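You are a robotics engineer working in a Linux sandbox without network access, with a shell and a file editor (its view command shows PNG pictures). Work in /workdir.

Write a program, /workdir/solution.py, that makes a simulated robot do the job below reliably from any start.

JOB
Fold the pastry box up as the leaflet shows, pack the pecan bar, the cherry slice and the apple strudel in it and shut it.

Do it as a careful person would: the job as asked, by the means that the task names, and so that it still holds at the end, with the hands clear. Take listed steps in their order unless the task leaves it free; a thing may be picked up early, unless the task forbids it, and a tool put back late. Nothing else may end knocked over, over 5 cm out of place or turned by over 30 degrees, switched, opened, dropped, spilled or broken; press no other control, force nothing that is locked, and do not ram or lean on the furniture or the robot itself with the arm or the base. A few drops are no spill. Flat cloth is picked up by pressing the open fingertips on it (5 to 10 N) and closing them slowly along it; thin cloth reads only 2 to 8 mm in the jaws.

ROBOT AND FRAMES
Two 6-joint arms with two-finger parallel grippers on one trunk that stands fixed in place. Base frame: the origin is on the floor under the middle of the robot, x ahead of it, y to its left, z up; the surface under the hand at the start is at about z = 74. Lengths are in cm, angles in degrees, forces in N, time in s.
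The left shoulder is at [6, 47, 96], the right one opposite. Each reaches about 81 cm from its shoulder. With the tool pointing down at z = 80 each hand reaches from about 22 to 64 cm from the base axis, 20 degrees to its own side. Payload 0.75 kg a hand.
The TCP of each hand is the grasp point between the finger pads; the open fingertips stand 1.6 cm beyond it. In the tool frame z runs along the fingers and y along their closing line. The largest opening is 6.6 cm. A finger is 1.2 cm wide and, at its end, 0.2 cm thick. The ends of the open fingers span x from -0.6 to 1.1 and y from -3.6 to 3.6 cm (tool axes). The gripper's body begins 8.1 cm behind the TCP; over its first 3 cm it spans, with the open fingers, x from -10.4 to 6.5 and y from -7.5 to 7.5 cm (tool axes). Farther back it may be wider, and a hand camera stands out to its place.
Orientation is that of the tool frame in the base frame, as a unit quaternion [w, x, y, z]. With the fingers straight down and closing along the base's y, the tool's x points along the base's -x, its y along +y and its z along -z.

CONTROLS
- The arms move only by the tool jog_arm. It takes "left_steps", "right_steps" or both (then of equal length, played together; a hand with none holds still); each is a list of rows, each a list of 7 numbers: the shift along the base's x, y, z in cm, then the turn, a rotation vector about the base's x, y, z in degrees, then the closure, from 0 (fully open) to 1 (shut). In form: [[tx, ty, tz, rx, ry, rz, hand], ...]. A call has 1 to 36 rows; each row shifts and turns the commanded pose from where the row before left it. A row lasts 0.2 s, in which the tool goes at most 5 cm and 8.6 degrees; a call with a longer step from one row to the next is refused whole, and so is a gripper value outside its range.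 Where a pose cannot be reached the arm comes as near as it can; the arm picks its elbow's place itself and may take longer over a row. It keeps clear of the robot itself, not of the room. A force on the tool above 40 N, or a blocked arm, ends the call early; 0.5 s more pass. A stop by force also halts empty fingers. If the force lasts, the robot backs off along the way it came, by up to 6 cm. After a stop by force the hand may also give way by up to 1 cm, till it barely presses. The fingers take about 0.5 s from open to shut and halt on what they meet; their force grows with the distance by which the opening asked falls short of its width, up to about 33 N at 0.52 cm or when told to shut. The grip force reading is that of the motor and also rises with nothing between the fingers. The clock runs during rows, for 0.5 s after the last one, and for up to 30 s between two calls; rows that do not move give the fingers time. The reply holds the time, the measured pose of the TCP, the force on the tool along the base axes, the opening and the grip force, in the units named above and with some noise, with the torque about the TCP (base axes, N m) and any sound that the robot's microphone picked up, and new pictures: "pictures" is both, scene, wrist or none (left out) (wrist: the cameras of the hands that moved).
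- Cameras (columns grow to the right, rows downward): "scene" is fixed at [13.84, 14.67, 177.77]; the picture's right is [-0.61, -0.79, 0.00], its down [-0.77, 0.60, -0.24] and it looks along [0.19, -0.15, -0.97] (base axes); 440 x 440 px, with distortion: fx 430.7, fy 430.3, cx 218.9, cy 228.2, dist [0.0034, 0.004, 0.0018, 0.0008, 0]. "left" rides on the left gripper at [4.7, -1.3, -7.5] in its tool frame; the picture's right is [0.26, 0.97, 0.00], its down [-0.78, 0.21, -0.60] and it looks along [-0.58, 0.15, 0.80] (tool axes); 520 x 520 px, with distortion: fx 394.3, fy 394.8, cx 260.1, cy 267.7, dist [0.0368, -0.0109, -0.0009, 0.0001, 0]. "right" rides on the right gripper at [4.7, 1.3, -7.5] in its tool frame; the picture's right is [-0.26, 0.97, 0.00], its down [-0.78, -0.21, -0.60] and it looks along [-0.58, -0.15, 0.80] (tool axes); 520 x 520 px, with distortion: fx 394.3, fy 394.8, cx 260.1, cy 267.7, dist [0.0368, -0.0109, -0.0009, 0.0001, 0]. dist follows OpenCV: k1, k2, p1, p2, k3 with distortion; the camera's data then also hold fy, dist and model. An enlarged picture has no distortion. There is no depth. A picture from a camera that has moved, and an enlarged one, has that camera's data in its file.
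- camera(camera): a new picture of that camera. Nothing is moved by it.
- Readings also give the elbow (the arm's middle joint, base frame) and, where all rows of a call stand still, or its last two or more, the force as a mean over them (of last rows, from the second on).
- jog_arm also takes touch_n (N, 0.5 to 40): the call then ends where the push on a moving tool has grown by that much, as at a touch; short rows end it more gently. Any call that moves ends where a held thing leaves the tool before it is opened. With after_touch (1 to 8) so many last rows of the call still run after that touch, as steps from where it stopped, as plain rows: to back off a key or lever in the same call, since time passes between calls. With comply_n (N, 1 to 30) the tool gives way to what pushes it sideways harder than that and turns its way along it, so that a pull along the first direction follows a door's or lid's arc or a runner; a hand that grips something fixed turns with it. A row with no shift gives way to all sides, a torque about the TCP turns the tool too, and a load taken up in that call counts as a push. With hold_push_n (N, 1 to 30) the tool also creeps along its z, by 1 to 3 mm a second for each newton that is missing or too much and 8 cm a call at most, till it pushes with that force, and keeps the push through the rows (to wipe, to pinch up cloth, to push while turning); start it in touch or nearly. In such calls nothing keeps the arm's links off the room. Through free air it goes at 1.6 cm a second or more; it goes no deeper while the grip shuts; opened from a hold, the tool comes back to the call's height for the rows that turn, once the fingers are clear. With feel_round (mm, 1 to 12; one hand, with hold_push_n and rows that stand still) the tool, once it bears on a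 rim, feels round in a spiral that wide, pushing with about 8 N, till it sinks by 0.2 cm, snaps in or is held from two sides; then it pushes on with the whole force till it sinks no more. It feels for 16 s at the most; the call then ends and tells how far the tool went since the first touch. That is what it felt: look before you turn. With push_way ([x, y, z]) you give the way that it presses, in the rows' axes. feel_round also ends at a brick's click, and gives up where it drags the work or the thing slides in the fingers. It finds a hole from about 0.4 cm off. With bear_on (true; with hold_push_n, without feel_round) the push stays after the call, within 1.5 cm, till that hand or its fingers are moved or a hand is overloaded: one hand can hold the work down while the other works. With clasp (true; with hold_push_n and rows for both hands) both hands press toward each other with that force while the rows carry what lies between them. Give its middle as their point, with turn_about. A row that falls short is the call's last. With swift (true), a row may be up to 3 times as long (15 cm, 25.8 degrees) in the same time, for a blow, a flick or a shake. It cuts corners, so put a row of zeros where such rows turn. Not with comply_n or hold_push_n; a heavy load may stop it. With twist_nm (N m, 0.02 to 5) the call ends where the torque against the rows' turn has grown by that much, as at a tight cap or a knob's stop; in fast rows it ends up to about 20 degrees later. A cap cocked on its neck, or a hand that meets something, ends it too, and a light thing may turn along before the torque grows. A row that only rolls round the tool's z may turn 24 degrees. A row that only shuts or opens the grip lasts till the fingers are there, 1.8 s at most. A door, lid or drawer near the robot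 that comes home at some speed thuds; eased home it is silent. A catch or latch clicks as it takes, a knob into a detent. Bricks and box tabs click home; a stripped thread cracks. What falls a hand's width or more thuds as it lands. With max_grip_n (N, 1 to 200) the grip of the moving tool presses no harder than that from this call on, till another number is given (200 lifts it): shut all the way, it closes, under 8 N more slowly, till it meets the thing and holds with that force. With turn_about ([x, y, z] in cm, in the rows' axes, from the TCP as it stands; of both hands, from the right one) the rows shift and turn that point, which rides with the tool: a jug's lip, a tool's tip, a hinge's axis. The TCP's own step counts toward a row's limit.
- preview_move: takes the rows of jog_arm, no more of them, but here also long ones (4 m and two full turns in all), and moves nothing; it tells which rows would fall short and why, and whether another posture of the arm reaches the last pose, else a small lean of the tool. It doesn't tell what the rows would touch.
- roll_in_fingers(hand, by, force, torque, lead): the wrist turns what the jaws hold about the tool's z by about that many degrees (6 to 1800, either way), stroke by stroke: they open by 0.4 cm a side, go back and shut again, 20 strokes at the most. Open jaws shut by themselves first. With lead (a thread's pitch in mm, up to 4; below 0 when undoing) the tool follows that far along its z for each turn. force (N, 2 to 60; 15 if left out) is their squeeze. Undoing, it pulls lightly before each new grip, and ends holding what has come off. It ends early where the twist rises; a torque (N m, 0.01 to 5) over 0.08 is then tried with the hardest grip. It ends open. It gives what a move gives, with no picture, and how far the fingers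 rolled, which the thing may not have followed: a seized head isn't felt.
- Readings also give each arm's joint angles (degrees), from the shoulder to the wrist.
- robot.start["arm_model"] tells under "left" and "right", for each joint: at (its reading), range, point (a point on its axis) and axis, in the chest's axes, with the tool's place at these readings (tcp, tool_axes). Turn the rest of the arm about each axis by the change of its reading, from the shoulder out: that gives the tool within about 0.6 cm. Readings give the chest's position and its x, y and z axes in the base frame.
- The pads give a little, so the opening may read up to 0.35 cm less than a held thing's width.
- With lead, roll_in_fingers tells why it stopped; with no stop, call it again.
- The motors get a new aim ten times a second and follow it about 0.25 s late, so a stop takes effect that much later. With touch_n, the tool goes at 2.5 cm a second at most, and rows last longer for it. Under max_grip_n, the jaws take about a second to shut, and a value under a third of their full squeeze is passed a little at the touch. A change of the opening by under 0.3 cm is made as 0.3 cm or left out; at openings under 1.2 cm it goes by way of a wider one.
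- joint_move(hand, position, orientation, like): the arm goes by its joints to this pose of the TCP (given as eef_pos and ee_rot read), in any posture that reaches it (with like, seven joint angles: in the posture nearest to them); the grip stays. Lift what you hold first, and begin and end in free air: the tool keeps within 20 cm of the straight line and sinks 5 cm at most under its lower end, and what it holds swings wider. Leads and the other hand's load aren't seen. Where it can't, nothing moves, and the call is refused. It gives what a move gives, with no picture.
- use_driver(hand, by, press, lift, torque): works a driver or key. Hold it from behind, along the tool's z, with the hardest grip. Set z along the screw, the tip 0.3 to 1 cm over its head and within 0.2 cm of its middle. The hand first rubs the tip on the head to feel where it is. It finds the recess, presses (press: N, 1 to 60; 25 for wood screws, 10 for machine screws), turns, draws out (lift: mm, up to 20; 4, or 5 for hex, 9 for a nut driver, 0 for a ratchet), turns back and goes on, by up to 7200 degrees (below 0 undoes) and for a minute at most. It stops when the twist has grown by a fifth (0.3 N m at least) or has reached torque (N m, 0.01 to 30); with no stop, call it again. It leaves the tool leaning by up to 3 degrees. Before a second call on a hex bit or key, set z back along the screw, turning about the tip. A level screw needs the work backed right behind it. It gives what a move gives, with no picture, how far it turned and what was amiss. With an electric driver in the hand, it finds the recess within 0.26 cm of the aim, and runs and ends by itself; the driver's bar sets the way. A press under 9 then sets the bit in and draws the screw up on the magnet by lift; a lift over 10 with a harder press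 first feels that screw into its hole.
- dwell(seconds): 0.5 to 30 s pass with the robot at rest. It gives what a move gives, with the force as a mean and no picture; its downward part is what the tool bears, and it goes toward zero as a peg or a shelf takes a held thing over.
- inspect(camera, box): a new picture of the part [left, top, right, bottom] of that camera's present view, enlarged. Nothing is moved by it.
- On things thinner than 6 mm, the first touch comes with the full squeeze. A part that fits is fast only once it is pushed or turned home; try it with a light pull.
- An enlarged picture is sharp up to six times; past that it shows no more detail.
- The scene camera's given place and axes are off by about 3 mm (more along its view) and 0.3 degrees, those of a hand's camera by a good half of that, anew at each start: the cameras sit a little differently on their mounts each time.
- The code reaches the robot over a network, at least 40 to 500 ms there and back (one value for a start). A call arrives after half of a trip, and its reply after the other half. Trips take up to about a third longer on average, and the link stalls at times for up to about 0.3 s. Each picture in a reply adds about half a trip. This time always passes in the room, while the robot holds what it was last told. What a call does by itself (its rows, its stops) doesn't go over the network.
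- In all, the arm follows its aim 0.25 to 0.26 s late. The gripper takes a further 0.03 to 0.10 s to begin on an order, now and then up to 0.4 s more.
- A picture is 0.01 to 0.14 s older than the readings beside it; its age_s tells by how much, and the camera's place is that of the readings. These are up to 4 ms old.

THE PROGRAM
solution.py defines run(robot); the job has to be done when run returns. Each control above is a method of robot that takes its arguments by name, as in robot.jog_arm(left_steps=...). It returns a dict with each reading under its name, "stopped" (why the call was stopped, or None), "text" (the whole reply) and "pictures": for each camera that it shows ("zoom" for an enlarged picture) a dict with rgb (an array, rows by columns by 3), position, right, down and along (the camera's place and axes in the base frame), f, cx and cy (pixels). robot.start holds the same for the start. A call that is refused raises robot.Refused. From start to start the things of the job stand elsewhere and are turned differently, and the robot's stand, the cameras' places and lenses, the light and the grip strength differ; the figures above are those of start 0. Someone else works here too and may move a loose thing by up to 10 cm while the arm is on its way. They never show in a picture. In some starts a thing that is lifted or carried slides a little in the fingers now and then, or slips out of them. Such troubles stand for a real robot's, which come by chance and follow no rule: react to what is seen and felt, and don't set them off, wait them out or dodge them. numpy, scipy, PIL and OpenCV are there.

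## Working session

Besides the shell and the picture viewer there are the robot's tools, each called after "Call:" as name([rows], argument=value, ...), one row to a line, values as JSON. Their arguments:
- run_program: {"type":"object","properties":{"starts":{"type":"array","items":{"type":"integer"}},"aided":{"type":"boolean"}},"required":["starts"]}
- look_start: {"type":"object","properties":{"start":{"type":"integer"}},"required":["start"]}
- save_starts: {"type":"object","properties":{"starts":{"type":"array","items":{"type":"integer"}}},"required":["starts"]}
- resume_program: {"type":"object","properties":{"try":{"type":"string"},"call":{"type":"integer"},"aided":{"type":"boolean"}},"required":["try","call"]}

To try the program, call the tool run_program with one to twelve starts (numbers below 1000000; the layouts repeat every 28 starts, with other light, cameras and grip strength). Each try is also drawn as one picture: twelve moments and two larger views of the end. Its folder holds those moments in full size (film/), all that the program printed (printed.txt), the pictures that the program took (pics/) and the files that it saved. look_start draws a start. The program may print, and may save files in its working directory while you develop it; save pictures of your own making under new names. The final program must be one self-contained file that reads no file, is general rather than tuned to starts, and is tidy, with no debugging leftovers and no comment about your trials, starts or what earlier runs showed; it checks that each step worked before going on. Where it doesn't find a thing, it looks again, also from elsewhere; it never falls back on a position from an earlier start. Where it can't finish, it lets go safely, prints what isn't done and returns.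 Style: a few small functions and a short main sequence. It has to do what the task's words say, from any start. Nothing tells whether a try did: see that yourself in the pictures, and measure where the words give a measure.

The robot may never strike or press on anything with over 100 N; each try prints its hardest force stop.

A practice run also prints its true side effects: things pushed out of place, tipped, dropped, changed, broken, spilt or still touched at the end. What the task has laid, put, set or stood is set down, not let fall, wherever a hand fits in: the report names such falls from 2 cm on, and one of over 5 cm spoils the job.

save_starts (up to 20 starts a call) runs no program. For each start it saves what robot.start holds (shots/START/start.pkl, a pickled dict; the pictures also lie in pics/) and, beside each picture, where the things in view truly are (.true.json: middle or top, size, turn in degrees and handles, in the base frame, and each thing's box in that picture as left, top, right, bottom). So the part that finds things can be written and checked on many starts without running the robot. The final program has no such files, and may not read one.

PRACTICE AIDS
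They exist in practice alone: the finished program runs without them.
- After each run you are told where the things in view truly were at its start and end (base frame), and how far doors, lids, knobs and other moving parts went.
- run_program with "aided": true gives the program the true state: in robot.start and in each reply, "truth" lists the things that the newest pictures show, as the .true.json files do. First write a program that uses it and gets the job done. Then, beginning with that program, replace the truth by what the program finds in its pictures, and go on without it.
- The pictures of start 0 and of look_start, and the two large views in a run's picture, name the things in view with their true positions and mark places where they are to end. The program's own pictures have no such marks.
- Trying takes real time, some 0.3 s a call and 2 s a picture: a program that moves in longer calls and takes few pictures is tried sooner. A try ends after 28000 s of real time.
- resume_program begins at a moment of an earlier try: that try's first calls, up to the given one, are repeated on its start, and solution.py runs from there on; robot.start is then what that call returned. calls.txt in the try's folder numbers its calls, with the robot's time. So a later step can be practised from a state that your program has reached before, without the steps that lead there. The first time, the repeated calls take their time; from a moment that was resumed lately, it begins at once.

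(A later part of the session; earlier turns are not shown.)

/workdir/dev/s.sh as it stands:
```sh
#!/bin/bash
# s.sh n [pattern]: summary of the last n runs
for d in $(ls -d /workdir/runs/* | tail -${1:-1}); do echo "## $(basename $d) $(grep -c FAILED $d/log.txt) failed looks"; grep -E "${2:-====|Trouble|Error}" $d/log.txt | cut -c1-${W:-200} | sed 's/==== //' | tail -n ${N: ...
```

Call:
run_program(starts=[2,3,7,19,4,12,1,10], aided=true)

```text
start 2: the program ran to its end; ended at 1709 s after 879 calls; force stops 0; side effects: none; picture: runs/083_start2/film.png
truly, at the start (base frame, cm): pastry box middle [39.3, 11.8, 74.1], turned -11.0 degrees; pecan bar middle [43.8, -25.0, 75.6], turned 165.0 degrees; pastry box inside top [39.3, 11.9, 74.3], turned -11.0 degrees; cherry slice middle [36.6, -23.2, 75.5], turned 165.0 degrees; apple strudel middle [29.5, -21.4, 75.8], turned 163.0 degrees; baking tray middle [36.6, -23.2, 74.5], turned 166.0 degrees; pastry box left front ear middle [26.7, 2.6, 74.1], turned to -0.0 degrees (shut 90.0, open 0.0); pastry box left side middle [28.8, 13.8, 74.1], turned to 0.0 degrees (shut 90.0, open 0.0); pastry box front wall middle [37.2, 0.8, 74.1], turned to -0.0 degrees (shut 90.0, open 0.0); pastry box wall top middle [36.7, -1.7, 74.1], turned to -0.0 degrees (shut 90.0, open 0.0); pastry box inner wall middle [36.2, -4.2, 74.1], turned to -0.0 degrees (shut 90.0, open 0.0); pastry box left back ear middle [31.0, 24.7, 74.1], turned to 0.0 degrees (shut 90.0, open 0.0); pastry box right front ear middle [47.6, -1.5, 74.1], turned to -0.0 degrees (shut 90.0, open 0.0); pastry box back wall middle [41.4, 22.7, 74.1], turned to -0.0 degrees (shut 90.0, open 0.0); pastry box right side middle [49.8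, 9.7, 74.1], turned to 0.0 degrees (shut 90.0, open 0.0); pastry box right back ear middle [51.9, 20.7, 74.1], turned to 0.0 degrees (shut 90.0, open 0.0)
truly, at the end (base frame, cm): pastry box middle [42.7, 0.9, 74.1], turned -2.0 degrees; pastry box left lid wing middle [34.9, 8.8, 85.6], turned to 87.6 degrees (shut 90.0, open 0.0); baking tray middle [36.6, -23.2, 74.5], turned 166.0 degrees; pastry box lid middle [43.0, 10.3, 85.8], turned to 54.1 degrees (shut 90.0, open 0.0); pastry box lid flap middle [42.8, 6.3, 93.3], turned to 93.5 degrees (shut 90.0, open 0.0); pastry box back wall middle [43.0, 11.2, 75.9], turned to 51.7 degrees (shut 90.0, open 0.0); pastry box right lid wing middle [51.0, 8.2, 85.6], turned to 86.4 degrees (shut 90.0, open 0.0); pastry box wall top middle [42.4, -7.7, 78.7], turned to 83.9 degrees (shut 90.0, open 0.0); pastry box left front ear middle [36.8, -7.6, 76.4], turned to 89.6 degrees (shut 90.0, open 0.0); pastry box front wall middle [42.4, -8.1, 76.4], turned to 89.4 degrees (shut 90.0, open 0.0); pastry box inner wall middle [42.4, -7.4, 76.5], turned to 95.1 degrees (shut 90.0, open 0.0); pastry box right front ear middle [47.9, -7.9, 76.4], turned to 89.6 degrees (shut 90.0, open 0.0); pastry box left side middle [34.2, 1.1, 76.4], turned to 89.6 degrees (shut 90.0, open 0.0)
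truly, parts that move: pastry box left front ear turns from 90 (shut) to 0 (open) degrees: -0 at the start, -0.4 to 172 on the way, 89.6 at the end; pastry box left side turns from 90 (shut) to 0 (open) degrees: 0 at the start, 0 to 128.3 on the way, 89.6 at the end; pastry box front wall turns from 90 (shut) to 0 (open) degrees: -0 at the start, -0.1 to 92.7 on the way, 89.4 at the end; pastry box wall top turns from 90 (shut) to 0 (open) degrees: -0 at the start, -0 to 84.1 on the way, 83.9 at the end; pastry box inner wall turns from 90 (shut) to 0 (open) degrees: -0 at the start, -0 to 122.7 on the way, 95.1 at the end; pastry box left back ear turns from 90 (shut) to 0 (open) degrees: 0 at the start, -0.4 to 172 on the way, 88.8 at the end; pastry box right front ear turns from 90 (shut) to 0 (open) degrees: -0 at the start, -0 to 172 on the way, 89.6 at the end; pastry box back wall turns from 90 (shut) to 0 (open) degrees: -0 at the start, -1.5 to 90.9 on the way, 51.7 at the end

start 3: the program ran to its end; ended at 1357 s after 759 calls; force stops 1, the hardest at 40 N; side effects: none; picture: runs/083_start3/film.png
truly, at the start (base frame, cm): pastry box middle [40.9, 9.1, 74.1], turned -43.0 degrees; pecan bar middle [57.4, -26.8, 75.6], turned -139.0 degrees; pastry box inside top [41.0, 9.2, 74.3], turned -43.0 degrees; cherry slice middle [51.9, -31.7, 75.5], turned -139.0 degrees; apple strudel middle [46.3, -36.6, 75.8], turned -141.0 degrees; pastry box wall top middle [31.5, -0.9, 74.1], turned to -0.0 degrees (shut 90.0, open 0.0); pastry box inner wall middle [29.7, -2.8, 74.1], turned to -0.0 degrees (shut 90.0, open 0.0); pastry box front wall middle [33.3, 1.0, 74.1], turned to -0.0 degrees (shut 90.0, open 0.0); pastry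 box left front ear middle [25.3, 8.1, 74.1], turned to -0.0 degrees (shut 90.0, open 0.0); pastry box right front ear middle [40.8, -6.5, 74.1], turned to -0.0 degrees (shut 90.0, open 0.0); pastry box left side middle [33.2, 16.4, 74.1], turned to 0.0 degrees (shut 90.0, open 0.0); pastry box right side middle [48.7, 1.8, 74.1], turned to 0.0 degrees (shut 90.0, open 0.0); baking tray middle [51.9, -31.7, 74.5], turned -138.0 degrees; pastry box back wall middle [48.6, 17.2, 74.1], turned to -0.0 degrees (shut 90.0, open 0.0); pastry box left back ear middle [40.8, 24.5, 74.1], turned to 0.0 degrees (shut 90.0, open 0.0); pastry box right back ear middle [56.3, 9.9, 74.1], turned to 0.0 degrees (shut 90.0, open 0.0)
truly, at the end (base frame, cm): pastry box middle [41.9, 2.3, 74.2], turned 1.0 degrees; pecan bar middle [57.4, -26.8, 75.6], turned -139.0 degrees; cherry slice middle [51.9, -31.7, 75.5], turned -139.0 degrees; apple strudel middle [46.3, -36.6, 75.8], turned -141.0 degrees; baking tray middle [51.9, -31.7, 74.5], turned -138.0 degrees; pastry box wall top middle [42.1, -6.3, 78.7], turned to 86.8 degrees (shut 90.0, open 0.0); pastry box front wall middle [42.1, -6.6, 76.4], turned to 89.4 degrees (shut 90.0, open 0.0); pastry box right side middle [50.4, 2.5, 76.4], turned to 89.0 degrees (shut 90.0, open 0.0); pastry box left lid wing middle [33.3, 24.3, 75.9], turned to 85.5 degrees (shut 90.0, open 0.0); pastry box lid flap middle [41.2, 32.4, 76.0], turned to 94.4 degrees (shut 90.0, open 0.0); pastry box lid middle [41.4, 24.2, 74.1], turned to 0.0 degrees (shut 90.0, open 0.0); pastry box left side middle [33.5, 2.1, 76.4], turned to 89.0 degrees (shut 90.0, open 0.0); pastry box right lid wing middle [49.4, 24.7, 75.9], turned to 86.9 degrees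 (shut 90.0, open 0.0); pastry box right back ear middle [47.6, 10.9, 76.4], turned to 93.5 degrees (shut 90.0, open 0.0); pastry box left back ear middle [35.8, 10.6, 76.4], turned to 93.9 degrees (shut 90.0, open 0.0); pastry box back wall middle [41.6, 13.5, 74.2], turned to -0.0 degrees (shut 90.0, open 0.0)
truly, parts that move: pastry box wall top turns from 90 (shut) to 0 (open) degrees: -0 at the start, -0 to 88.5 on the way, 86.8 at the end; pastry box inner wall turns from 90 (shut) to 0 (open) degrees: -0 at the start, -0.1 to 131.8 on the way, 92.3 at the end; pastry box front wall turns from 90 (shut) to 0 (open) degrees: -0 at the start, -0.1 to 90.7 on the way, 89.4 at the end; pastry box left front ear turns from 90 (shut) to 0 (open) degrees: -0 at the start, -0.1 to 172 on the way, 89.6 at the end; pastry box right front ear turns from 90 (shut) to 0 (open) degrees: -0 at the start, -1.4 to 172 on the way, 89.6 at the end; pastry box left side turns from 90 (shut) to 0 (open) degrees: 0 at the start, 0 to 134.1 on the way, 89 at the end; pastry box right side turns from 90 (shut) to 0 (open) degrees: 0 at the start, 0 to 134.9 on the way, 89 at the end; pastry box back wall turns from 90 (shut) to 0 (open) degrees: -0 at the start, -1.5 to 0.2 on the way, -0 at the end

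start 7: the program ran to its end; ended at 318 s after 168 calls; force stops 0; side effects: bake box is still touched; bake box left side is still touched; picture: runs/083_start7/film.png
truly, at the start (base frame, cm): pastry box middle [50.9, 16.6, 74.1], turned 3.0 degrees; pecan bar middle [55.7, -25.0, 75.6], turned 57.0 degrees; pastry box inside top [50.9, 16.8, 74.3], turned 3.0 degrees; cherry slice middle [59.7, -18.8, 75.5], turned 57.0 degrees; apple strudel middle [63.7, -12.6, 75.8], turned 55.0 degrees; pastry box left side middle [40.2, 15.9, 74.1], turned to 0.0 degrees (shut 90.0, open 0.0); pastry box left front ear middle [40.9, 4.5, 74.1], turned to -0.0 degrees (shut 90.0, open 0.0); pastry box left back ear middle [39.6, 27.0, 74.1], turned to 0.0 degrees (shut 90.0, open 0.0); pastry box front wall middle [51.6, 5.4, 74.1], turned to -0.0 degrees (shut 90.0, open 0.0); pastry box wall top middle [51.7, 2.8, 74.1], turned to -0.0 degrees (shut 90.0, open 0.0); pastry box inner wall middle [51.9, 0.3, 74.1], turned to -0.0 degrees (shut 90.0, open 0.0); pastry box back wall middle [50.2, 27.7, 74.1], turned to -0.0 degrees (shut 90.0, open 0.0); baking tray middle [59.7, -18.8, 74.5], turned 57.0 degrees; pastry box left lid wing middle [39.9, 38.1, 74.1], turned to 0.0 degrees (shut 90.0, open 0.0); pastry box right side middle [61.5, 17.2, 74.1], turned to 0.0 degrees (shut 90.0, open 0.0); pastry box right front ear middle [62.2, 5.8, 74.1], turned to -0.0 degrees (shut 90.0, open 0.0)
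truly, at the end (base frame, cm): pastry box middle [50.5, 18.2, 74.1], turned 3.0 degrees; pecan bar middle [55.7, -25.0, 75.6], turned 57.0 degrees; pastry box inside top [50.5, 18.4, 74.3], turned 3.0 degrees; cherry slice middle [59.7, -18.8, 75.5], turned 57.0 degrees; apple strudel middle [63.7, -12.6, 75.8], turned 55.0 degrees; pastry box left side middle [43.2, 17.8, 76.2], turned to 118.0 degrees (shut 90.0, open 0.0); pastry box left back ear middle [42.5, 28.9, 76.1], turned to 0.0 degrees (shut 90.0, open 0.0); pastry box left front ear middle [43.9, 6.4, 76.1], turned to 0.0 degrees (shut 90.0, open 0.0); pastry box back wall middle [49.9, 29.4, 74.2], turned to 0.0 degrees (shut 90.0, open 0.0); pastry box front wall middle [51.2, 7.0, 74.2], turned to 0.1 degrees (shut 90.0, open 0.0); pastry box right side middle [61.2, 18.8, 74.2], turned to 0.0 degrees (shut 90.0, open 0.0); pastry box inner wall middle [51.5, 1.9, 74.2], turned to -0.0 degrees (shut 90.0, open 0.0); pastry box right back ear middle [60.5, 29.9, 74.2], turned to 0.0 degrees (shut 90.0, open 0.0); pastry box right front ear middle [61.8, 7.4, 74.2], turned to 0.0 degrees (shut 90.0, open 0.0); pastry box left lid wing middle [39.5, 39.7, 74.2], turned to 0.0 degrees (shut 90.0, open 0.0); pastry box lid middle [49.2, 40.0, 74.2], turned to -0.0 degrees (shut 90.0, open 0.0)
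truly, parts that move: pastry box left side turns from 90 (shut) to 0 (open) degrees: 0 at the start, 0 to 126.4 on the way, 118 at the end; pastry box left front ear turns from 90 (shut) to 0 (open) degrees: -0 at the start, -0 to -0 on the way, 0 at the end; pastry box left back ear turns from 90 (shut) to 0 (open) degrees: 0 at the start, 0 to 0 on the way, 0 at the end; pastry box front wall turns from 90 (shut) to 0 (open) degrees: -0 at the start, -0 to 0.4 on the way, 0.1 at the end; pastry box wall top turns from 90 (shut) to 0 (open) degrees: -0 at the start, -0 to -0 on the way, -0 at the end; pastry box inner wall turns from 90 (shut) to 0 (open) degrees: -0 at the start, -0 to -0 on the way, -0 at the end; pastry box back wall turns from 90 (shut) to 0 (open) degrees: -0 at the start, -0 to -0 on the way, 0 at the end; pastry box left lid wing turns from 90 (shut) to 0 (open) degrees: 0 at the start, 0 to 0 on the way, 0 at the end

start 19: the program ran to its end; ended at 1778 s after 896 calls; force stops 0; side effects: none; picture: runs/083_start19/film.png
truly, at the start (base frame, cm): pastry box middle [36.5, 18.1, 74.1], turned -6.0 degrees; pecan bar middle [35.0, -9.5, 75.6], turned -15.0 degrees; pastry box inside top [36.5, 18.2, 74.3], turned -6.0 degrees; cherry slice middle [42.2, -11.4, 75.5], turned -15.0 degrees; apple strudel middle [49.4, -13.2, 75.8], turned -17.0 degrees; baking tray middle [42.2, -11.4, 74.5], turned -15.0 degrees; pastry box inner wall middle [34.9, 1.8, 74.1], turned to -0.0 degrees (shut 90.0, open 0.0); pastry box wall top middle [35.1, 4.4, 74.1], turned to -0.0 degrees (shut 90.0, open 0.0); pastry box right front ear middle [45.9, 5.6, 74.1], turned to -0.0 degrees (shut 90.0, open 0.0); pastry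 box left side middle [25.9, 19.1, 74.1], turned to 0.0 degrees (shut 90.0, open 0.0); pastry box front wall middle [35.4, 6.9, 74.1], turned to -0.0 degrees (shut 90.0, open 0.0); pastry box left front ear middle [24.7, 7.8, 74.1], turned to -0.0 degrees (shut 90.0, open 0.0); pastry box back wall middle [37.6, 29.2, 74.1], turned to -0.0 degrees (shut 90.0, open 0.0); pastry box right side middle [47.1, 17.0, 74.1], turned to 0.0 degrees (shut 90.0, open 0.0); pastry box left back ear middle [27.0, 30.2, 74.1], turned to 0.0 degrees (shut 90.0, open 0.0); pastry box right back ear middle [48.2, 28.1, 74.1], turned to 0.0 degrees (shut 90.0, open 0.0)
truly, at the end (base frame, cm): pastry box inside top [40.5, 8.2, 74.3], turned -9.0 degrees; pastry box back wall middle [41.8, 16.8, 76.4], turned to 90.6 degrees (shut 90.0, open 0.0); pastry box left lid wing middle [32.5, 9.5, 76.6], turned to 87.7 degrees (shut 90.0, open 0.0); pastry box left side middle [32.1, 9.4, 76.4], turned to 89.9 degrees (shut 90.0, open 0.0); pastry box lid middle [40.5, 8.5, 78.3], turned to 91.6 degrees (shut 90.0, open 0.0); baking tray middle [42.2, -11.4, 74.5], turned -15.0 degrees; pastry box right lid wing middle [48.4, 7.0, 76.6], turned to 87.6 degrees (shut 90.0, open 0.0); pastry box wall top middle [39.1, -0.4, 78.7], turned to 87.5 degrees (shut 90.0, open 0.0); pastry box right side middle [48.7, 6.8, 76.4], turned to 89.5 degrees (shut 90.0, open 0.0); pastry box front wall middle [39.0, -0.8, 76.4], turned to 89.3 degrees (shut 90.0, open 0.0); pastry box inner wall middle [39.2, -0.1, 76.5], turned to 91.6 degrees (shut 90.0, open 0.0); pastry box lid flap middle [39.2, 0.4, 76.2], turned to 92.4 degrees (shut 90.0, open 0.0)
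truly, parts that move: pastry box inner wall turns from 90 (shut) to 0 (open) degrees: -0 at the start, -0 to 130.2 on the way, 91.6 at the end; pastry box wall top turns from 90 (shut) to 0 (open) degrees: -0 at the start, -0 to 89.3 on the way, 87.5 at the end; pastry box right front ear turns from 90 (shut) to 0 (open) degrees: -0 at the start, -2.2 to 172 on the way, 89.6 at the end; pastry box left side turns from 90 (shut) to 0 (open) degrees: 0 at the start, 0 to 140.9 on the way, 89.9 at the end; pastry box front wall turns from 90 (shut) to 0 (open) degrees: -0 at the start, -0.1 to 90.7 on the way, 89.3 at the end; pastry box left front ear turns from 90 (shut) to 0 (open) degrees: -0 at the start, -13.5 to 172 on the way, 89.6 at the end; pastry box back wall turns from 90 (shut) to 0 (open) degrees: -0 at the start, -1.5 to 90.8 on the way, 90.6 at the end; pastry box right side turns from 90 (shut) to 0 (open) degrees: 0 at the start, 0 to 135.6 on the way, 89.5 at the end

start 4: the program ran to its end; ended at 1028 s after 522 calls; force stops 2, the hardest at 41 N; side effects: none; picture: runs/083_start4/film.png
truly, at the start (base frame, cm): pastry box middle [31.2, 8.5, 74.1], turned -6.0 degrees; pecan bar middle [42.4, -25.1, 75.6], turned 4.0 degrees; pastry box inside top [31.2, 8.7, 74.3], turned -6.0 degrees; cherry slice middle [49.8, -24.6, 75.5], turned 4.0 degrees; apple strudel middle [57.2, -24.0, 75.8], turned 2.0 degrees; baking tray middle [49.8, -24.6, 74.5], turned 4.0 degrees; pastry box right side middle [41.8, 7.4, 74.1], turned to 0.0 degrees (shut 90.0, open 0.0); pastry box front wall middle [30.1, -2.6, 74.1], turned to -0.0 degrees (shut 90.0, open 0.0); pastry box back wall middle [32.4, 19.6, 74.1], turned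 to -0.0 degrees (shut 90.0, open 0.0); pastry box right front ear middle [40.7, -4.0, 74.1], turned to -0.0 degrees (shut 90.0, open 0.0); pastry box right back ear middle [43.0, 18.5, 74.1], turned to 0.0 degrees (shut 90.0, open 0.0); pastry box wall top middle [29.8, -5.2, 74.1], turned to -0.0 degrees (shut 90.0, open 0.0); pastry box left side middle [20.6, 9.6, 74.1], turned to 0.0 degrees (shut 90.0, open 0.0); pastry box inner wall middle [29.6, -7.7, 74.1], turned to -0.0 degrees (shut 90.0, open 0.0); pastry box left back ear middle [21.8, 20.6, 74.1], turned to 0.0 degrees (shut 90.0, open 0.0); pastry box left front ear middle [19.5, -1.8, 74.1], turned to -0.0 degrees (shut 90.0, open 0.0)
truly, at the end (base frame, cm): pastry box middle [28.1, -15.1, 74.2], turned -15.0 degrees; pecan bar middle [42.4, -25.1, 75.6], turned 4.0 degrees; pastry box inside top [28.2, -14.9, 74.3], turned -15.0 degrees; cherry slice middle [49.8, -24.6, 75.5], turned 4.0 degrees; apple strudel middle [57.2, -24.0, 75.8], turned 2.0 degrees; pastry box wall top middle [25.9, -23.4, 78.7], turned to 82.3 degrees (shut 90.0, open 0.0); pastry box inner wall middle [26.0, -23.0, 76.5], turned to 96.7 degrees (shut 90.0, open 0.0); pastry box front wall middle [25.8, -23.7, 76.4], turned to 89.4 degrees (shut 90.0, open 0.0); pastry box right side middle [36.3, -17.3, 76.4], turned to 88.9 degrees (shut 90.0, open 0.0); pastry box left side middle [20.0, -12.9, 76.5], turned to 88.9 degrees (shut 90.0, open 0.0); pastry box right back ear middle [36.0, -8.5, 76.4], turned to 93.5 degrees (shut 90.0, open 0.0); pastry box lid flap middle [36.5, 15.8, 74.2], turned to 0.4 degrees (shut 90.0, open 0.0); pastry box left back ear middle [24.6, -5.5, 76.5], turned to 94.2 degrees (shut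 90.0, open 0.0); pastry box lid middle [33.9, 6.0, 74.2], turned to -0.0 degrees (shut 90.0, open 0.0); pastry box left lid wing middle [24.6, 8.8, 74.2], turned to -0.7 degrees (shut 90.0, open 0.0); pastry box back wall middle [31.1, -4.3, 74.2], turned to 0.0 degrees (shut 90.0, open 0.0)
truly, parts that move: pastry box right side turns from 90 (shut) to 0 (open) degrees: 0 at the start, 0 to 129.7 on the way, 88.9 at the end; pastry box front wall turns from 90 (shut) to 0 (open) degrees: -0 at the start, -0.1 to 94.4 on the way, 89.4 at the end; pastry box back wall turns from 90 (shut) to 0 (open) degrees: -0 at the start, -1.5 to 1.5 on the way, 0 at the end; pastry box right front ear turns from 90 (shut) to 0 (open) degrees: -0 at the start, -0 to 172 on the way, 89.6 at the end; pastry box right back ear turns from 90 (shut) to 0 (open) degrees: 0 at the start, 0 to 172 on the way, 93.5 at the end; pastry box wall top turns from 90 (shut) to 0 (open) degrees: -0 at the start, -0 to 83.9 on the way, 82.3 at the end; pastry box left side turns from 90 (shut) to 0 (open) degrees: 0 at the start, 0 to 134.8 on the way, 88.9 at the end; pastry box inner wall turns from 90 (shut) to 0 (open) degrees: -0 at the start, -0 to 127.3 on the way, 96.7 at the end

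start 12: the program ran to its end; ended at 1598 s after 767 calls; force stops 0; side effects: none; picture: runs/083_start12/film.png
truly, at the start (base frame, cm): pastry box middle [46.0, 18.5, 74.1], turned -2.0 degrees; pecan bar middle [42.7, -21.4, 75.6], turned 134.0 degrees; pastry box inside top [46.0, 18.6, 74.3], turned -2.0 degrees; cherry slice middle [37.5, -16.1, 75.5], turned 134.0 degrees; apple strudel middle [32.4, -10.8, 75.8], turned 132.0 degrees; baking tray middle [37.5, -16.1, 74.5], turned 134.0 degrees; pastry box left side middle [35.3, 18.9, 74.1], turned to 0.0 degrees (shut 90.0, open 0.0); pastry box left front ear middle [34.9, 7.5, 74.1], turned to -0.0 degrees (shut 90.0, open 0.0); pastry box front wall middle [45.5, 7.3, 74.1], turned to -0.0 degrees (shut 90.0, open 0.0); pastry box wall top middle [45.4, 4.7, 74.1], turned to -0.0 degrees (shut 90.0, open 0.0); pastry box left back ear middle [35.8, 30.0, 74.1], turned to 0.0 degrees (shut 90.0, open 0.0); pastry box inner wall middle [45.3, 2.2, 74.1], turned to -0.0 degrees (shut 90.0, open 0.0); pastry box back wall middle [46.4, 29.6, 74.1], turned to -0.0 degrees (shut 90.0, open 0.0); pastry box right side middle [56.6, 18.0, 74.1], turned to 0.0 degrees (shut 90.0, open 0.0); pastry box right front ear middle [56.2, 6.6, 74.1], turned to -0.0 degrees (shut 90.0, open 0.0); pastry box left lid wing middle [37.2, 41.0, 74.1], turned to 0.0 degrees (shut 90.0, open 0.0)
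truly, at the end (base frame, cm): pastry box middle [40.7, 6.9, 74.2], turned -9.0 degrees; pecan bar middle [42.7, -21.4, 75.6], turned 134.0 degrees; pastry box inside top [40.7, 7.0, 74.3], turned -9.0 degrees; cherry slice middle [37.5, -16.1, 75.5], turned 134.0 degrees; apple strudel middle [32.4, -10.8, 75.8], turned 132.0 degrees; baking tray middle [37.5, -16.1, 74.5], turned 134.0 degrees; pastry box wall top middle [39.4, -1.7, 78.7], turned to 87.4 degrees (shut 90.0, open 0.0); pastry box front wall middle [39.4, -2.0, 76.4], turned to 89.3 degrees (shut 90.0, open 0.0); pastry box left lid wing middle [36.0, 29.9, 75.9], turned to 86.5 degrees (shut 90.0, open 0.0); pastry box lid flap middle [45.2, 36.6, 76.0], turned to 92.8 degrees (shut 90.0, open 0.0); pastry box lid middle [43.9, 28.4, 74.1], turned to 0.0 degrees (shut 90.0, open 0.0); pastry box left back ear middle [36.1, 16.0, 76.4], turned to 94.2 degrees (shut 90.0, open 0.0); pastry box right side middle [49.0, 5.6, 76.4], turned to 89.2 degrees (shut 90.0, open 0.0); pastry box back wall middle [42.4, 17.9, 74.2], turned to -0.0 degrees (shut 90.0, open 0.0); pastry box right lid wing middle [52.0, 27.5, 75.9], turned to 86.1 degrees (shut 90.0, open 0.0); pastry box left side middle [32.4, 8.1, 76.4], turned to 89.2 degrees (shut 90.0, open 0.0)
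truly, parts that move: pastry box left side turns from 90 (shut) to 0 (open) degrees: 0 at the start, 0 to 132.8 on the way, 89.2 at the end; pastry box left front ear turns from 90 (shut) to 0 (open) degrees: -0 at the start, -0 to 172 on the way, 89.6 at the end; pastry box front wall turns from 90 (shut) to 0 (open) degrees: -0 at the start, -0.1 to 90.7 on the way, 89.3 at the end; pastry box wall top turns from 90 (shut) to 0 (open) degrees: -0 at the start, -0 to 89 on the way, 87.4 at the end; pastry box left back ear turns from 90 (shut) to 0 (open) degrees: 0 at the start, 0 to 172 on the way, 94.2 at the end; pastry box inner wall turns from 90 (shut) to 0 (open) degrees: -0 at the start, -0.2 to 128 on the way, 91.7 at the end; pastry box back wall turns from 90 (shut) to 0 (open) degrees: -0 at the start, -1.4 to 0.6 on the way, -0 at the end; pastry box right side turns from 90 (shut) to 0 (open) degrees: 0 at the start, 0 to 135.1 on the way, 89.2 at the end

start 1: the program ran to its end; ended at 1803 s after 952 calls; force stops 0; side effects: none; picture: runs/083_start1/film.png
truly, at the start (base frame, cm): pastry box middle [47.7, 18.9, 74.1], turned 6.0 degrees; pecan bar middle [64.5, -15.1, 75.6], turned -179.0 degrees; pastry box inside top [47.7, 19.1, 74.3], turned 6.0 degrees; cherry slice middle [57.1, -15.3, 75.5], turned -179.0 degrees; apple strudel middle [49.7, -15.6, 75.8], turned 179.0 degrees; pastry box left side middle [37.1, 17.8, 74.1], turned to 0.0 degrees (shut 90.0, open 0.0); pastry box left front ear middle [38.3, 6.4, 74.1], turned to -0.0 degrees (shut 90.0, open 0.0); pastry box front wall middle [48.9, 7.8, 74.1], turned to -0.0 degrees (shut 90.0, open 0.0); pastry box left back ear middle [36.0, 28.8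, 74.1], turned to 0.0 degrees (shut 90.0, open 0.0); pastry box wall top middle [49.1, 5.2, 74.1], turned to -0.0 degrees (shut 90.0, open 0.0); pastry box inner wall middle [49.4, 2.7, 74.1], turned to -0.0 degrees (shut 90.0, open 0.0); pastry box back wall middle [46.5, 30.0, 74.1], turned to -0.0 degrees (shut 90.0, open 0.0); pastry box right side middle [58.3, 20.0, 74.1], turned to 0.0 degrees (shut 90.0, open 0.0); pastry box right front ear middle [59.5, 8.7, 74.1], turned to -0.0 degrees (shut 90.0, open 0.0); pastry box left lid wing middle [35.7, 39.9, 74.1], turned to 0.0 degrees (shut 90.0, open 0.0); pastry box right back ear middle [57.1, 31.1, 74.1], turned to 0.0 degrees (shut 90.0, open 0.0)
truly, at the end (base frame, cm): pastry box middle [37.7, 2.9, 74.2], turned 1.0 degrees; pecan bar middle [64.5, -15.1, 75.6], turned -179.0 degrees; pastry box inside top [37.7, 3.1, 74.3], turned 1.0 degrees; cherry slice middle [57.1, -15.3, 75.5], turned -179.0 degrees; apple strudel middle [49.7, -15.6, 75.8], turned 179.0 degrees; pastry box lid flap middle [37.2, 33.1, 76.0], turned to 92.3 degrees (shut 90.0, open 0.0); pastry box left lid wing middle [29.2, 24.9, 75.9], turned to 85.6 degrees (shut 90.0, open 0.0); pastry box lid middle [37.3, 24.8, 74.1], turned to 0.0 degrees (shut 90.0, open 0.0); pastry box right lid wing middle [46.7, 25.2, 75.2], turned to 36.0 degrees (shut 90.0, open 0.0); pastry box back wall middle [37.5, 14.1, 74.2], turned to -0.0 degrees (shut 90.0, open 0.0); pastry box right back ear middle [43.5, 11.4, 76.4], turned to 93.8 degrees (shut 90.0, open 0.0); pastry box left back ear middle [31.7, 11.2, 76.4], turned to 93.9 degrees (shut 90.0, open 0.0); pastry box right side middle [46.2, 3.1, 76.4], turned to 88.9 degrees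 (shut 90.0, open 0.0); pastry box left side middle [29.3, 2.8, 76.4], turned to 89.5 degrees (shut 90.0, open 0.0); pastry box wall top middle [37.9, -5.7, 78.7], turned to 85.3 degrees (shut 90.0, open 0.0); pastry box inner wall middle [37.9, -5.3, 76.5], turned to 93.8 degrees (shut 90.0, open 0.0)
truly, parts that move: pastry box left side turns from 90 (shut) to 0 (open) degrees: 0 at the start, 0 to 133.1 on the way, 89.5 at the end; pastry box left front ear turns from 90 (shut) to 0 (open) degrees: -0 at the start, -0 to 172 on the way, 89.6 at the end; pastry box front wall turns from 90 (shut) to 0 (open) degrees: -0 at the start, -0.1 to 92.6 on the way, 89.4 at the end; pastry box left back ear turns from 90 (shut) to 0 (open) degrees: 0 at the start, 0 to 172 on the way, 93.9 at the end; pastry box wall top turns from 90 (shut) to 0 (open) degrees: -0 at the start, -0 to 85.5 on the way, 85.3 at the end; pastry box inner wall turns from 90 (shut) to 0 (open) degrees: -0 at the start, -0.2 to 122.7 on the way, 93.8 at the end; pastry box back wall turns from 90 (shut) to 0 (open) degrees: -0 at the start, -1.6 to 0.2 on the way, -0 at the end; pastry box right side turns from 90 (shut) to 0 (open) degrees: 0 at the start, 0 to 136 on the way, 88.9 at the end

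start 10: the program ran to its end; ended at 1700 s after 909 calls; force stops 0; side effects: none; picture: runs/083_start10/film.png
truly, at the start (base frame, cm): pastry box middle [43.9, -1.4, 74.1], turned -16.0 degrees; pecan bar middle [35.3, -30.3, 75.6], turned -25.0 degrees; pastry box inside top [43.9, -1.2, 74.3], turned -16.0 degrees; cherry slice middle [42.1, -33.3, 75.5], turned -25.0 degrees; apple strudel middle [48.8, -36.3, 75.8], turned -27.0 degrees; pastry box left side middle [33.6, 1.6, 74.1], turned to 0.0 degrees (shut 90.0, open 0.0); pastry box left back ear middle [36.8, 12.3, 74.1], turned to 0.0 degrees (shut 90.0, open 0.0); pastry box left front ear middle [30.4, -9.3, 74.1], turned to -0.0 degrees (shut 90.0, open 0.0); pastry box back wall middle [47.0, 9.3, 74.1], turned to -0.0 degrees (shut 90.0, open 0.0); pastry box front wall middle [40.7, -12.1, 74.1], turned to -0.0 degrees (shut 90.0, open 0.0); pastry box wall top middle [40.0, -14.6, 74.1], turned to -0.0 degrees (shut 90.0, open 0.0); pastry box inner wall middle [39.2, -17.0, 74.1], turned to -0.0 degrees (shut 90.0, open 0.0); pastry box right side middle [54.1, -4.4, 74.1], turned to 0.0 degrees (shut 90.0, open 0.0); pastry box left lid wing middle [40.8, 22.6, 74.1], turned to 0.0 degrees (shut 90.0, open 0.0); baking tray middle [42.1, -33.3, 74.5], turned -24.0 degrees; pastry box right back ear middle [57.2, 6.2, 74.1], turned to 0.0 degrees (shut 90.0, open 0.0)
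truly, at the end (base frame, cm): pastry box inside top [41.9, 2.2, 74.3], turned -2.0 degrees; baking tray middle [42.1, -33.3, 74.5], turned -24.0 degrees; pastry box left back ear middle [36.3, 10.5, 76.4], turned to 95.7 degrees (shut 90.0, open 0.0); pastry box back wall middle [42.2, 10.9, 76.4], turned to 90.6 degrees (shut 90.0, open 0.0); pastry box wall top middle [41.7, -6.6, 78.7], turned to 87.0 degrees (shut 90.0, open 0.0); pastry box front wall middle [41.7, -7.0, 76.4], turned to 89.4 degrees (shut 90.0, open 0.0); pastry box inner wall middle [41.7, -6.2, 76.5], turned to 92.1 degrees (shut 90.0, open 0.0); pastry box left lid wing middle [33.9, 2.4, 76.6], turned to 87.6 degrees (shut 90.0, open 0.0); pastry box left side middle [33.5, 2.2, 76.4], turned to 89.6 degrees (shut 90.0, open 0.0); pastry box lid flap middle [41.7, -5.8, 76.2], turned to 93.0 degrees (shut 90.0, open 0.0); pastry box lid middle [42.0, 2.4, 78.3], turned to 91.5 degrees (shut 90.0, open 0.0)
truly, parts that move: pastry box left side turns from 90 (shut) to 0 (open) degrees: 0 at the start, 0 to 129.2 on the way, 89.6 at the end; pastry box left back ear turns from 90 (shut) to 0 (open) degrees: 0 at the start, -0.6 to 172 on the way, 95.7 at the end; pastry box left front ear turns from 90 (shut) to 0 (open) degrees: -0 at the start, -0.6 to 172 on the way, 89.6 at the end; pastry box back wall turns from 90 (shut) to 0 (open) degrees: -0 at the start, -1.5 to 90.8 on the way, 90.6 at the end; pastry box front wall turns from 90 (shut) to 0 (open) degrees: -0 at the start, -0.1 to 94.5 on the way, 89.4 at the end; pastry box wall top turns from 90 (shut) to 0 (open) degrees: -0 at the start, -0 to 88 on the way, 87 at the end; pastry box inner wall turns from 90 (shut) to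 0 (open) degrees: -0 at the start, -0 to 127.1 on the way, 92.1 at the end; pastry box right side turns from 90 (shut) to 0 (open) degrees: 0 at the start, 0 to 128.9 on the way, 89.6 at the end
```

```bash
cd /workdir/dev; W=170 ./s.sh 8 "==== (fold_front|crease_lid|pack|shut|end)|Trouble|Error"
```

```text
## 083_start1 0 failed looks
fold_front call 501 t=1017.2 front=89.4 top=85.5 inner=93.5 left=89.7 LFE=89.6 LBE=94.1 right=89.0 RFE=89.6 RBE=94.0 @38.1,9.9,0
    raise Trouble(f'the {name} panel does not stay up')
<run_path>.Trouble: the right wing panel does not stay up
end call 952 t 1802.5 front=89.4 top=85.3 inner=93.8 flap=92.3 left=89.5 LFE=89.6 LBE=93.9 LW=85.6 right=88.9 RFE=89.6 RBE=93.8 RW=36.0 @37.7,2.9,1
## 083_start10 2 failed looks
fold_front call 446 t=846.8 front=89.4 top=87.2 inner=91.9 left=89.1 LFE=89.6 LBE=93.1 right=89.1 RFE=89.6 RBE=93.0 @38.5,9.4,0
crease_lid call 722 t=1305.1 front=89.4 top=87.0 inner=92.0 flap=93.0 left=89.0 LFE=89.6 LBE=92.9 LW=89.5 right=89.0 RFE=89.6 RBE=92.9 RW=84.5 @41.6,2.2,-2
pack_pastries call 852 t=1559.9 front=89.3 top=87.0 inner=92.1 flap=93.0 left=89.0 LFE=89.6 LBE=92.9 LW=89.5 right=89.0 RFE=89.6 RBE=92.8 RW=84.5 @41.9,2.0,-2
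shut_box call 907 t=1688.7 front=89.4 top=87.0 inner=92.1 back=90.6 lid=91.5 flap=93.0 left=89.6 LFE=89.6 LBE=95.7 LW=87.6 right=89.6 RFE=89.6 RBE=95.7 RW=87.6 @41.9
end call 909 t 1699.3 front=89.4 top=87.0 inner=92.1 back=90.6 lid=91.5 flap=93.0 left=89.6 LFE=89.6 LBE=95.7 LW=87.6 right=89.6 RFE=89.6 RBE=95.7 RW=87.6 @41.9,2.0,
## 083_start12 0 failed looks
fold_front call 450 t=962.0 front=89.4 top=87.6 inner=91.5 left=89.2 LFE=89.6 LBE=94.5 right=89.4 RFE=89.6 RBE=94.6 @39.1,12.1,0
crease_lid call 702 t=1442.4 front=89.3 top=87.4 inner=91.7 flap=92.8 left=89.2 LFE=89.6 LBE=94.2 LW=86.5 right=89.2 RFE=89.6 RBE=94.4 RW=86.1 @40.7,6.9,-9
    raise Trouble(f'the {name} does not come to lie in the box')
<run_path>.Trouble: the pecan bar does not come to lie in the box
end call 767 t 1597.4 front=89.3 top=87.4 inner=91.7 flap=92.8 left=89.2 LFE=89.6 LBE=94.2 LW=86.5 right=89.2 RFE=89.6 RBE=94.4 RW=86.1 @40.7,6.9,-9
## 083_start19 1 failed looks
fold_front call 478 t=972.5 front=89.4 top=87.7 inner=91.3 left=90.2 LFE=89.6 LBE=93.1 right=89.2 RFE=89.6 RBE=93.4 @39.1,13.3,0
crease_lid call 735 t=1431.5 front=89.4 top=87.6 inner=91.5 flap=92.5 left=90.1 LFE=89.6 LBE=92.9 LW=84.7 right=89.0 RFE=89.6 RBE=93.3 RW=83.7 @40.1,8.1,-9
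pack_pastries call 839 t=1628.4 front=89.4 top=87.6 inner=91.5 flap=92.5 left=90.0 LFE=89.6 LBE=92.9 LW=84.7 right=89.0 RFE=89.6 RBE=93.3 RW=83.7 @40.3,8.1,-9
shut_box call 894 t=1766.2 front=89.3 top=87.5 inner=91.6 back=90.6 lid=91.6 flap=92.4 left=89.9 LFE=89.6 LBE=93.2 LW=87.7 right=89.5 RFE=89.6 RBE=94.8 RW=87.6 @40.4
end call 896 t 1777.0 front=89.3 top=87.5 inner=91.6 back=90.6 lid=91.6 flap=92.4 left=89.9 LFE=89.6 LBE=93.2 LW=87.7 right=89.5 RFE=89.6 RBE=94.8 RW=87.6 @40.4,8.1,
## 083_start2 0 failed looks
fold_front call 468 t=923.4 front=89.4 top=84.1 inner=94.9 left=88.8 LFE=89.7 LBE=94.1 right=88.8 RFE=89.7 RBE=93.6 @38.5,9.8,0
crease_lid call 726 t=1377.8 front=89.4 top=84.0 inner=95.1 flap=93.5 left=88.8 LFE=89.6 LBE=93.8 LW=88.6 right=88.8 RFE=89.6 RBE=93.3 RW=86.4 @41.4,2.4,1
pack_pastries call 823 t=1561.2 front=89.4 top=84.0 inner=95.1 flap=93.5 left=88.8 LFE=89.6 LBE=93.8 LW=88.6 right=88.8 RFE=89.6 RBE=93.3 RW=86.3 @41.9,2.4,2
shut_box call 877 t=1697.7 front=89.4 top=83.9 inner=95.1 back=51.7 lid=54.1 flap=93.5 left=89.6 LFE=89.6 LBE=88.8 LW=87.6 right=89.6 RFE=89.6 RBE=88.3 RW=86.4 @42.7
end call 879 t 1708.5 front=89.4 top=83.9 inner=95.1 back=51.7 lid=54.1 flap=93.5 left=89.6 LFE=89.6 LBE=88.8 LW=87.6 right=89.6 RFE=89.6 RBE=88.3 RW=86.4 @42.7,0.9,
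## 083_start3 0 failed looks
fold_front call 442 t=829.1 front=89.4 top=87.0 inner=92.1 left=89.2 LFE=89.6 LBE=94.2 right=89.2 RFE=89.6 RBE=93.7 @38.8,10.0,-1
crease_lid call 699 t=1242.3 front=89.4 top=86.8 inner=92.3 flap=94.4 left=89.0 LFE=89.6 LBE=93.9 LW=85.5 right=89.0 RFE=89.6 RBE=93.5 RW=86.9 @41.9,2.3,1
    raise Trouble(f'the {name} does not come to lie in the box')
<run_path>.Trouble: the pecan bar does not come to lie in the box
end call 759 t 1356.9 front=89.4 top=86.8 inner=92.3 flap=94.4 left=89.0 LFE=89.6 LBE=93.9 LW=85.5 right=89.0 RFE=89.6 RBE=93.5 RW=86.9 @41.9,2.3,1
## 083_start4 4 failed looks
fold_front call 512 t=1008.8 front=89.4 top=82.3 inner=96.7 left=88.9 LFE=89.6 LBE=94.2 right=88.9 RFE=89.6 RBE=93.6 @26.8,-14.8,-21 z79.7 tilt26
    raise Trouble('the box was lost from sight')
<run_path>.Trouble: the box was lost from sight
end call 522 t 1028.0 front=89.4 top=82.3 inner=96.7 left=88.9 LFE=89.6 LBE=94.2 right=88.9 RFE=89.6 RBE=93.5 @28.1,-15.1,-15
## 083_start7 0 failed looks
    raise Trouble(f'the {self.hand} hand cannot reach')
<run_path>.Trouble: the left hand cannot reach
end call 168 t 317.6 left=118.0 @50.5,18.2,3
```

```bash
cd /workdir/runs; for s in 12 3; do echo "## $s"; awk '/==== crease_lid/,0' 083_start$s/log.txt | grep -vE '^ *[0-9]+[lr] ' | cut -c1-150 | head -16; done; echo; echo "## 7"; grep -vE '^ *[0-9]+[lr] ' 083_start7/log.txt | sed -E 's/\[[-0-9, ]*\] step \[[^]]*\]//' | cut -c1-150 | tail -32;  grep -E '^ *[0-9]+[lr] ' 083_start7/log.txt | tail -22 | cut -c1-150
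```

```text
## 12
==== crease_lid call 702 t=1442.4 front=89.3 top=87.4 inner=91.7 flap=92.8 left=89.2 LFE=89.6 LBE=94.2 LW=86.5 right=89.2 RFE=89.6 RBE=94.4 RW=86.1 @4
705   look54 q=0.54 214 [204, 214, 212, 212] step [-0.   0.  -0.1 -0.1  0.2  0. ] err [ 0.  -0.2  0.2] top=89±1(87) inner=89±1(92) flap=95±0(93)
   spot pecan bar 0.93 [ 42.5 -21.5] 134 err [-0.2 -0.1] 0 z75.6 tilt0
   spot pecan bar 0.9 [ 42.5 -21.5] 134 err [-0.2 -0.1] 0 z75.6 tilt0
   spot pecan bar 0.49 [ 41.75 -22.25] 134 err [-1.  -0.9] 0 z75.6 tilt0
   spot pecan bar 0.75 [ 42.47 -21.43] 134 err [-0.2 -0. ] 0 z75.6 tilt0
   spot pecan bar 0.89 [ 42.47 -21.43] 134 err [-0.2 -0. ] 0 z75.6 tilt0
719   look55 q=0.53 208 [208, 207, 206, 204] step [-0. -0.  0. -0.  0.  0.] err [ 0.  -0.1  0.1] top=89±1(87) inner=89±1(92) flap=95±0(93)
   spot pecan bar 0.49 [ 41.97 -22.43] 128 err [-0.7 -1. ] -6 z75.6 tilt0
   spot pecan bar 0.76 [ 42.43 -21.5 ] 134 err [-0.3 -0.1] 0 z75.6 tilt0
   spot pecan bar 0.89 [ 42.43 -21.5 ] 134 err [-0.3 -0.1] 0 z75.6 tilt0
730   look56 q=0.56 216 [215, 215, 216, 215] step [-0.1 -0.   0.  -0.   0.   0. ] err [ 0.  -0.1  0.2] top=89±1(87) inner=89±1(92) flap=94±0(93)
   spot pecan bar 0.49 [ 41.68 -22.25] 134 err [-1.  -0.9] 0 z75.6 tilt0
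   spot pecan bar 0.75 [ 42.47 -21.65] 132 err [-0.2 -0.2] -2 z75.6 tilt0
   spot pecan bar 0.89 [ 42.47 -21.65] 134 err [-0.2 -0.2] 0 z75.6 tilt0
741   look57 q=0.56 215 [215, 214, 214, 214] step [-0. -0.  0. -0.  0.  0.] err [ 0.  -0.1  0.2] top=89±1(87) inner=89±1(92) flap=94±0(93)
## 3
==== crease_lid call 699 t=1242.3 front=89.4 top=86.8 inner=92.3 flap=94.4 left=89.0 LFE=89.6 LBE=93.9 LW=85.5 right=89.0 RFE=89.6 RBE=93.5 RW=86.9 @4
702   look53 q=0.65 283 [283, 282, 282, 282] step [ 0.1  0.1 -0.  -0.  -0.1  0. ] err [-0.1 -0.2  0.3] top=90±1(87) inner=89±1(92) flap=96±0(94)
   spot pecan bar 0.84 [ 57.25 -27.25] 42 err [-0.1 -0.4] 1 z75.6 tilt0
   spot pecan bar 0.91 [ 57. -27.] 42 err [-0.4 -0.2] 1 z75.6 tilt0
   spot pecan bar 0.48 [ 54.5  -24.25] 40 err [-2.9  2.6] -1 z75.6 tilt0
   spot pecan bar 0.9 [ 57.21 -26.97] 42 err [-0.2 -0.2] 1 z75.6 tilt0
   spot pecan bar 0.91 [ 57.21 -27.22] 40 err [-0.2 -0.4] -1 z75.6 tilt0
716   look54 q=0.68 298 [298, 297, 298, 297] step [ 0.1  0.1 -0.   0.   0.   0. ] err [-0.1 -0.2  0.3] top=90±1(87) inner=89±1(92) flap=96±0(94)
   spot pecan bar 0.51 [ 54.46 -24.22] 42 err [-2.9  2.6] 1 z75.6 tilt0
   spot pecan bar 0.91 [ 57.03 -26.99] 40 err [-0.4 -0.2] -1 z75.6 tilt0
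   spot pecan bar 0.91 [ 57.03 -26.99] 42 err [-0.4 -0.2] 1 z75.6 tilt0
726   look55 q=0.63 271 [270, 271, 271, 271] step [ 0.1  0.  -0.   0.   0.   0. ] err [-0.  -0.2  0.3] top=90±1(87) inner=89±1(92) flap=96±0(94)
   spot pecan bar 0.49 [ 54.53 -24.24] 40 err [-2.9  2.6] -1 z75.6 tilt0
   spot pecan bar 0.91 [ 57.13 -27.2 ] 42 err [-0.3 -0.4] 1 z75.6 tilt0
   spot pecan bar 0.91 [ 57.13 -26.95] 40 err [-0.3 -0.2] -1 z75.6 tilt0
736   look56 q=0.67 288 [288, 288, 288, 288] step [ 0.1  0.   0.1 -0.   0.   0. ] err [-0.  -0.1  0.3] top=90±1(87) inner=89±1(92) flap=96±0(94)

## 7
   expect left 32
 86   look8 q=0.75 195  err [-0.1  0.   0. ] left=28±2(30)
 88   look9 q=0.73 129  err [0.  0.  0.2] left=28±1(30)
   expect left 28
103   look10 q=0.75 192  err [ 0.   0.  -0.1] left=29±2(32)
105   look11 q=0.75 132  err [0.1 0.  0. ] left=29±1(32)
   expect left 29
117   look12 q=0.75 197  err [ 0.1  0.1 -0.1] left=29±2(32)
119   look13 q=0.75 134  err [0.1 0.  0. ] left=29±1(32)
   expect left 29
131   look14 q=0.75 195  err [ 0.1 -0.  -0.2] left=29±2(32)
133   look15 q=0.75 132  err [ 0.1 -0.  -0. ] left=29±1(32)
   expect left 29
148   look16 q=0.73 208  err [ 0.1 -0.  -0.4] left=30±1(33)
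150   look17 q=0.72 147  err [ 0.2 -0.  -0.2] left=30±1(33)
angle = pinch.fold(peak, gap)
  File "solution.py", line 1072, in fold
    tilt, reached = self.pry(tilt) if self.angle < 30 else self.close(tilt, peak)
                                                           ~~~~~~~~~~^^^^^^^^^^^^
  File "solution.py", line 1065, in close
    opening = self.rock(tilt, opening - 0.2, asked)
  File "solution.py", line 1021, in rock
    if not self.arm.follow([(*self.pose(tilt, opening), asked)], turn=2, rest=rest, load=load, max_grip_n=squeeze):
           ~~~~~~~~~~~~~~~^^^^^^^^^^^^^^^^^^^^^^^^^^^^^^^^^^^^^^^^^^^^^^^^^^^^^^^^^^^^^^^^^^^^^^^^^^^^^^^^^^^^^^^^
  File "solution.py", line 576, in follow
    return self.play(path + path[-1:] * rest, **options)
           ~~~~~~~~~^^^^^^^^^^^^^^^^^^^^^^^^^^^^^^^^^^^^
  File "solution.py", line 581, in play
    raise Trouble(f'the {self.hand} hand cannot reach')
<run_path>.Trouble: the left hand cannot reach

==== end call 168 t 317.6 left=118.0 @50.5,18.2,3
145l -9.9,-0.0,6.6 e-0.1,0.1,-0.2 F1,0,-6 w6.60/0   
146l -9.9,0.0,12.2 e-0.1,0.2,-0.2 F-0,-1,-4 w6.60/0   
147l -7.1,2.9,21.6 e-0.2,0.2,0.1 F-10,9,-4 w6.60/0   
149l -5.0,0.1,12.2 e-0.2,0.1,0.0 F1,-2,2 w6.60/0   
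151l -9.9,0.0,1.2 e0.1,-0.0,0.0 F0,-0,4 w6.60/0   
152l -9.9,0.1,0.3 e-0.0,0.1,-0.1 F1,-0,3 w6.60/0   
153l -9.9,0.1,0.1 e-0.0,0.1,-0.3 F-4,3,22 w6.58/0   
154l -9.9,0.1,0.1 e0.0,0.1,-0.3 F-6,1,21 w6.52/0   
155l -9.6,0.2,0.1 e0.2,0.1,-0.3 F-6,2,21 w5.93/0 a1 ask5.9 goal1.9  
156l -9.4,0.2,0.1 e0.1,0.2,-0.3 F-10,3,23 w5.36/2 a1 ask5.2 goal1.9 left=36.9 
157l -9.1,0.2,0.1 e0.0,0.1,-0.3 F-9,3,23 w4.84/3 a1 ask4.7 goal1.9 left=46.3 
158l -8.9,0.2,0.1 e0.1,0.1,-0.3 F-10,3,23 w4.26/3 a1 ask4.1 goal1.9 left=55.4 
159l -8.6,0.2,0.1 e0.1,0.1,-0.3 F-9,3,24 w3.73/3 a1 ask3.6 goal1.9 left=63.1 
160l -8.3,0.2,0.0 e0.1,0.1,-0.3 F-9,4,24 w3.11/2 a1 ask3.0 goal1.9 left=71.4 
161l -7.9,0.1,0.1 e0.2,0.1,-0.3 F-8,2,24 w2.44/2 a1 ask2.4 goal1.9 left=80.5 
162l -7.7,0.1,0.0 e-0.0,0.1,-0.3 F-10,5,25 w2.11/6 a1 ask1.8 goal1.9 left=84.7 
163l -7.7,0.1,0.2 e-0.1,0.1,-0.3 F-12,4,26 w2.08/5 a8 ask1.8 goal1.9 left=92.3 
164l -7.6,0.1,0.3 e-0.1,0.1,-0.3 F-9,2,24 w1.96/4 a15 ask1.7 goal1.8 left=101.9 
165l -7.5,0.1,0.4 e-0.1,0.1,-0.3 F-9,1,23 w1.81/3 a22 ask1.6 goal1.7 left=111.1 
166l -7.4,0.1,0.4 e-0.1,0.1,-0.2 F-9,-0,23 w1.63/4 a29 ask1.5 goal1.6 left=119.9 
167l -7.3,0.1,0.5 e-0.1,0.1,-0.2 F-10,1,24 w1.50/1 a36 ask1.4 goal1.5 left=126.4 
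168l -6.6,1.5,0.4 e0.4,1.5,-0.3 F-6,3,10 w1.07/0 a43 ask1.3 goal1.4 left=118.0 @50.5,18.2,3 
```

```bash
cd /workdir/runs; echo "## 4"; awk '/==== clicked/,/==== fold_front/' 083_start4/log.txt | cut -c1-190; grep -E "stopped" 083_start4/log.txt | cut -c1-200; grep -h room 083*/log.txt | cut -c1-150 | sort | uniq -c
```

```text
## 4
92l -9.5,-0.0,1.8 e0.1,-0.0,-0.2 F-5,3,8 w5.34/0  left=32.8 stopped in row 2 (left hand): the force on the tool passed its limit at 41 N (the readings stopped in row 2 (left hand): the force on the to
512r -10.2,-33.5,23.2 e-0.5,10.5,-3.2 F-5,-5,-1 w2.58/0  top=82.3 LBE=94.2 @26.8,-14.8,-21 z79.7 tilt26 stopped in row 13 (right hand): the force on the tool passed its limit at 41 N (the readin heard
      6    room every row is in reach
      1    room left hand would fall short: row 5, 6 (row 5: the arm would meet the robot's body; short by 0.4 cm and 0.0 degrees; no clear posture reaches th
      1    room left hand would fall short: row 5, 6 (row 5: the arm would meet the robot's body; short by 0.6 cm and 1.0 degrees; no clear posture reaches th
      1    room left hand would fall short: row 6 (row 6: the arm would meet the robot's body; short by 1.2 cm and 1.0 degrees; no clear posture reaches the l
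      1    room left hand would fall short: row 6 (row 6: the arm would meet the robot's body; short by 1.3 cm and 2.0 degrees; no clear posture reaches the l
      1    room left hand would fall short: row 6 (row 6: the arm would meet the robot's body; short by 1.5 cm and 2.0 degrees; no clear posture reaches the l
      1    room left hand would fall short: row 6 (row 6: the arm would meet the robot's body; short by 1.6 cm and 2.0 degrees; no clear posture reaches the l
      1    room left hand would fall short: row 6 (row 6: the arm would meet the robot's body; short by 2.1 cm and 2.0 degrees; no clear posture reaches the l
      1    room left hand would fall short: row 6 (row 6: the arm would meet the robot's body; short by 2.8 cm and 3.0 degrees; no clear posture reaches the l
      1    room left hand would fall short: row 6 (row 6: the arm would meet the robot's body; short by 3.1 cm and 4.0 degrees; no clear posture reaches the l
      1    room left hand would fall short: row 6 (row 6: the arm would meet the robot's body; short by 3.6 cm and 4.0 degrees; no clear posture reaches the l
```

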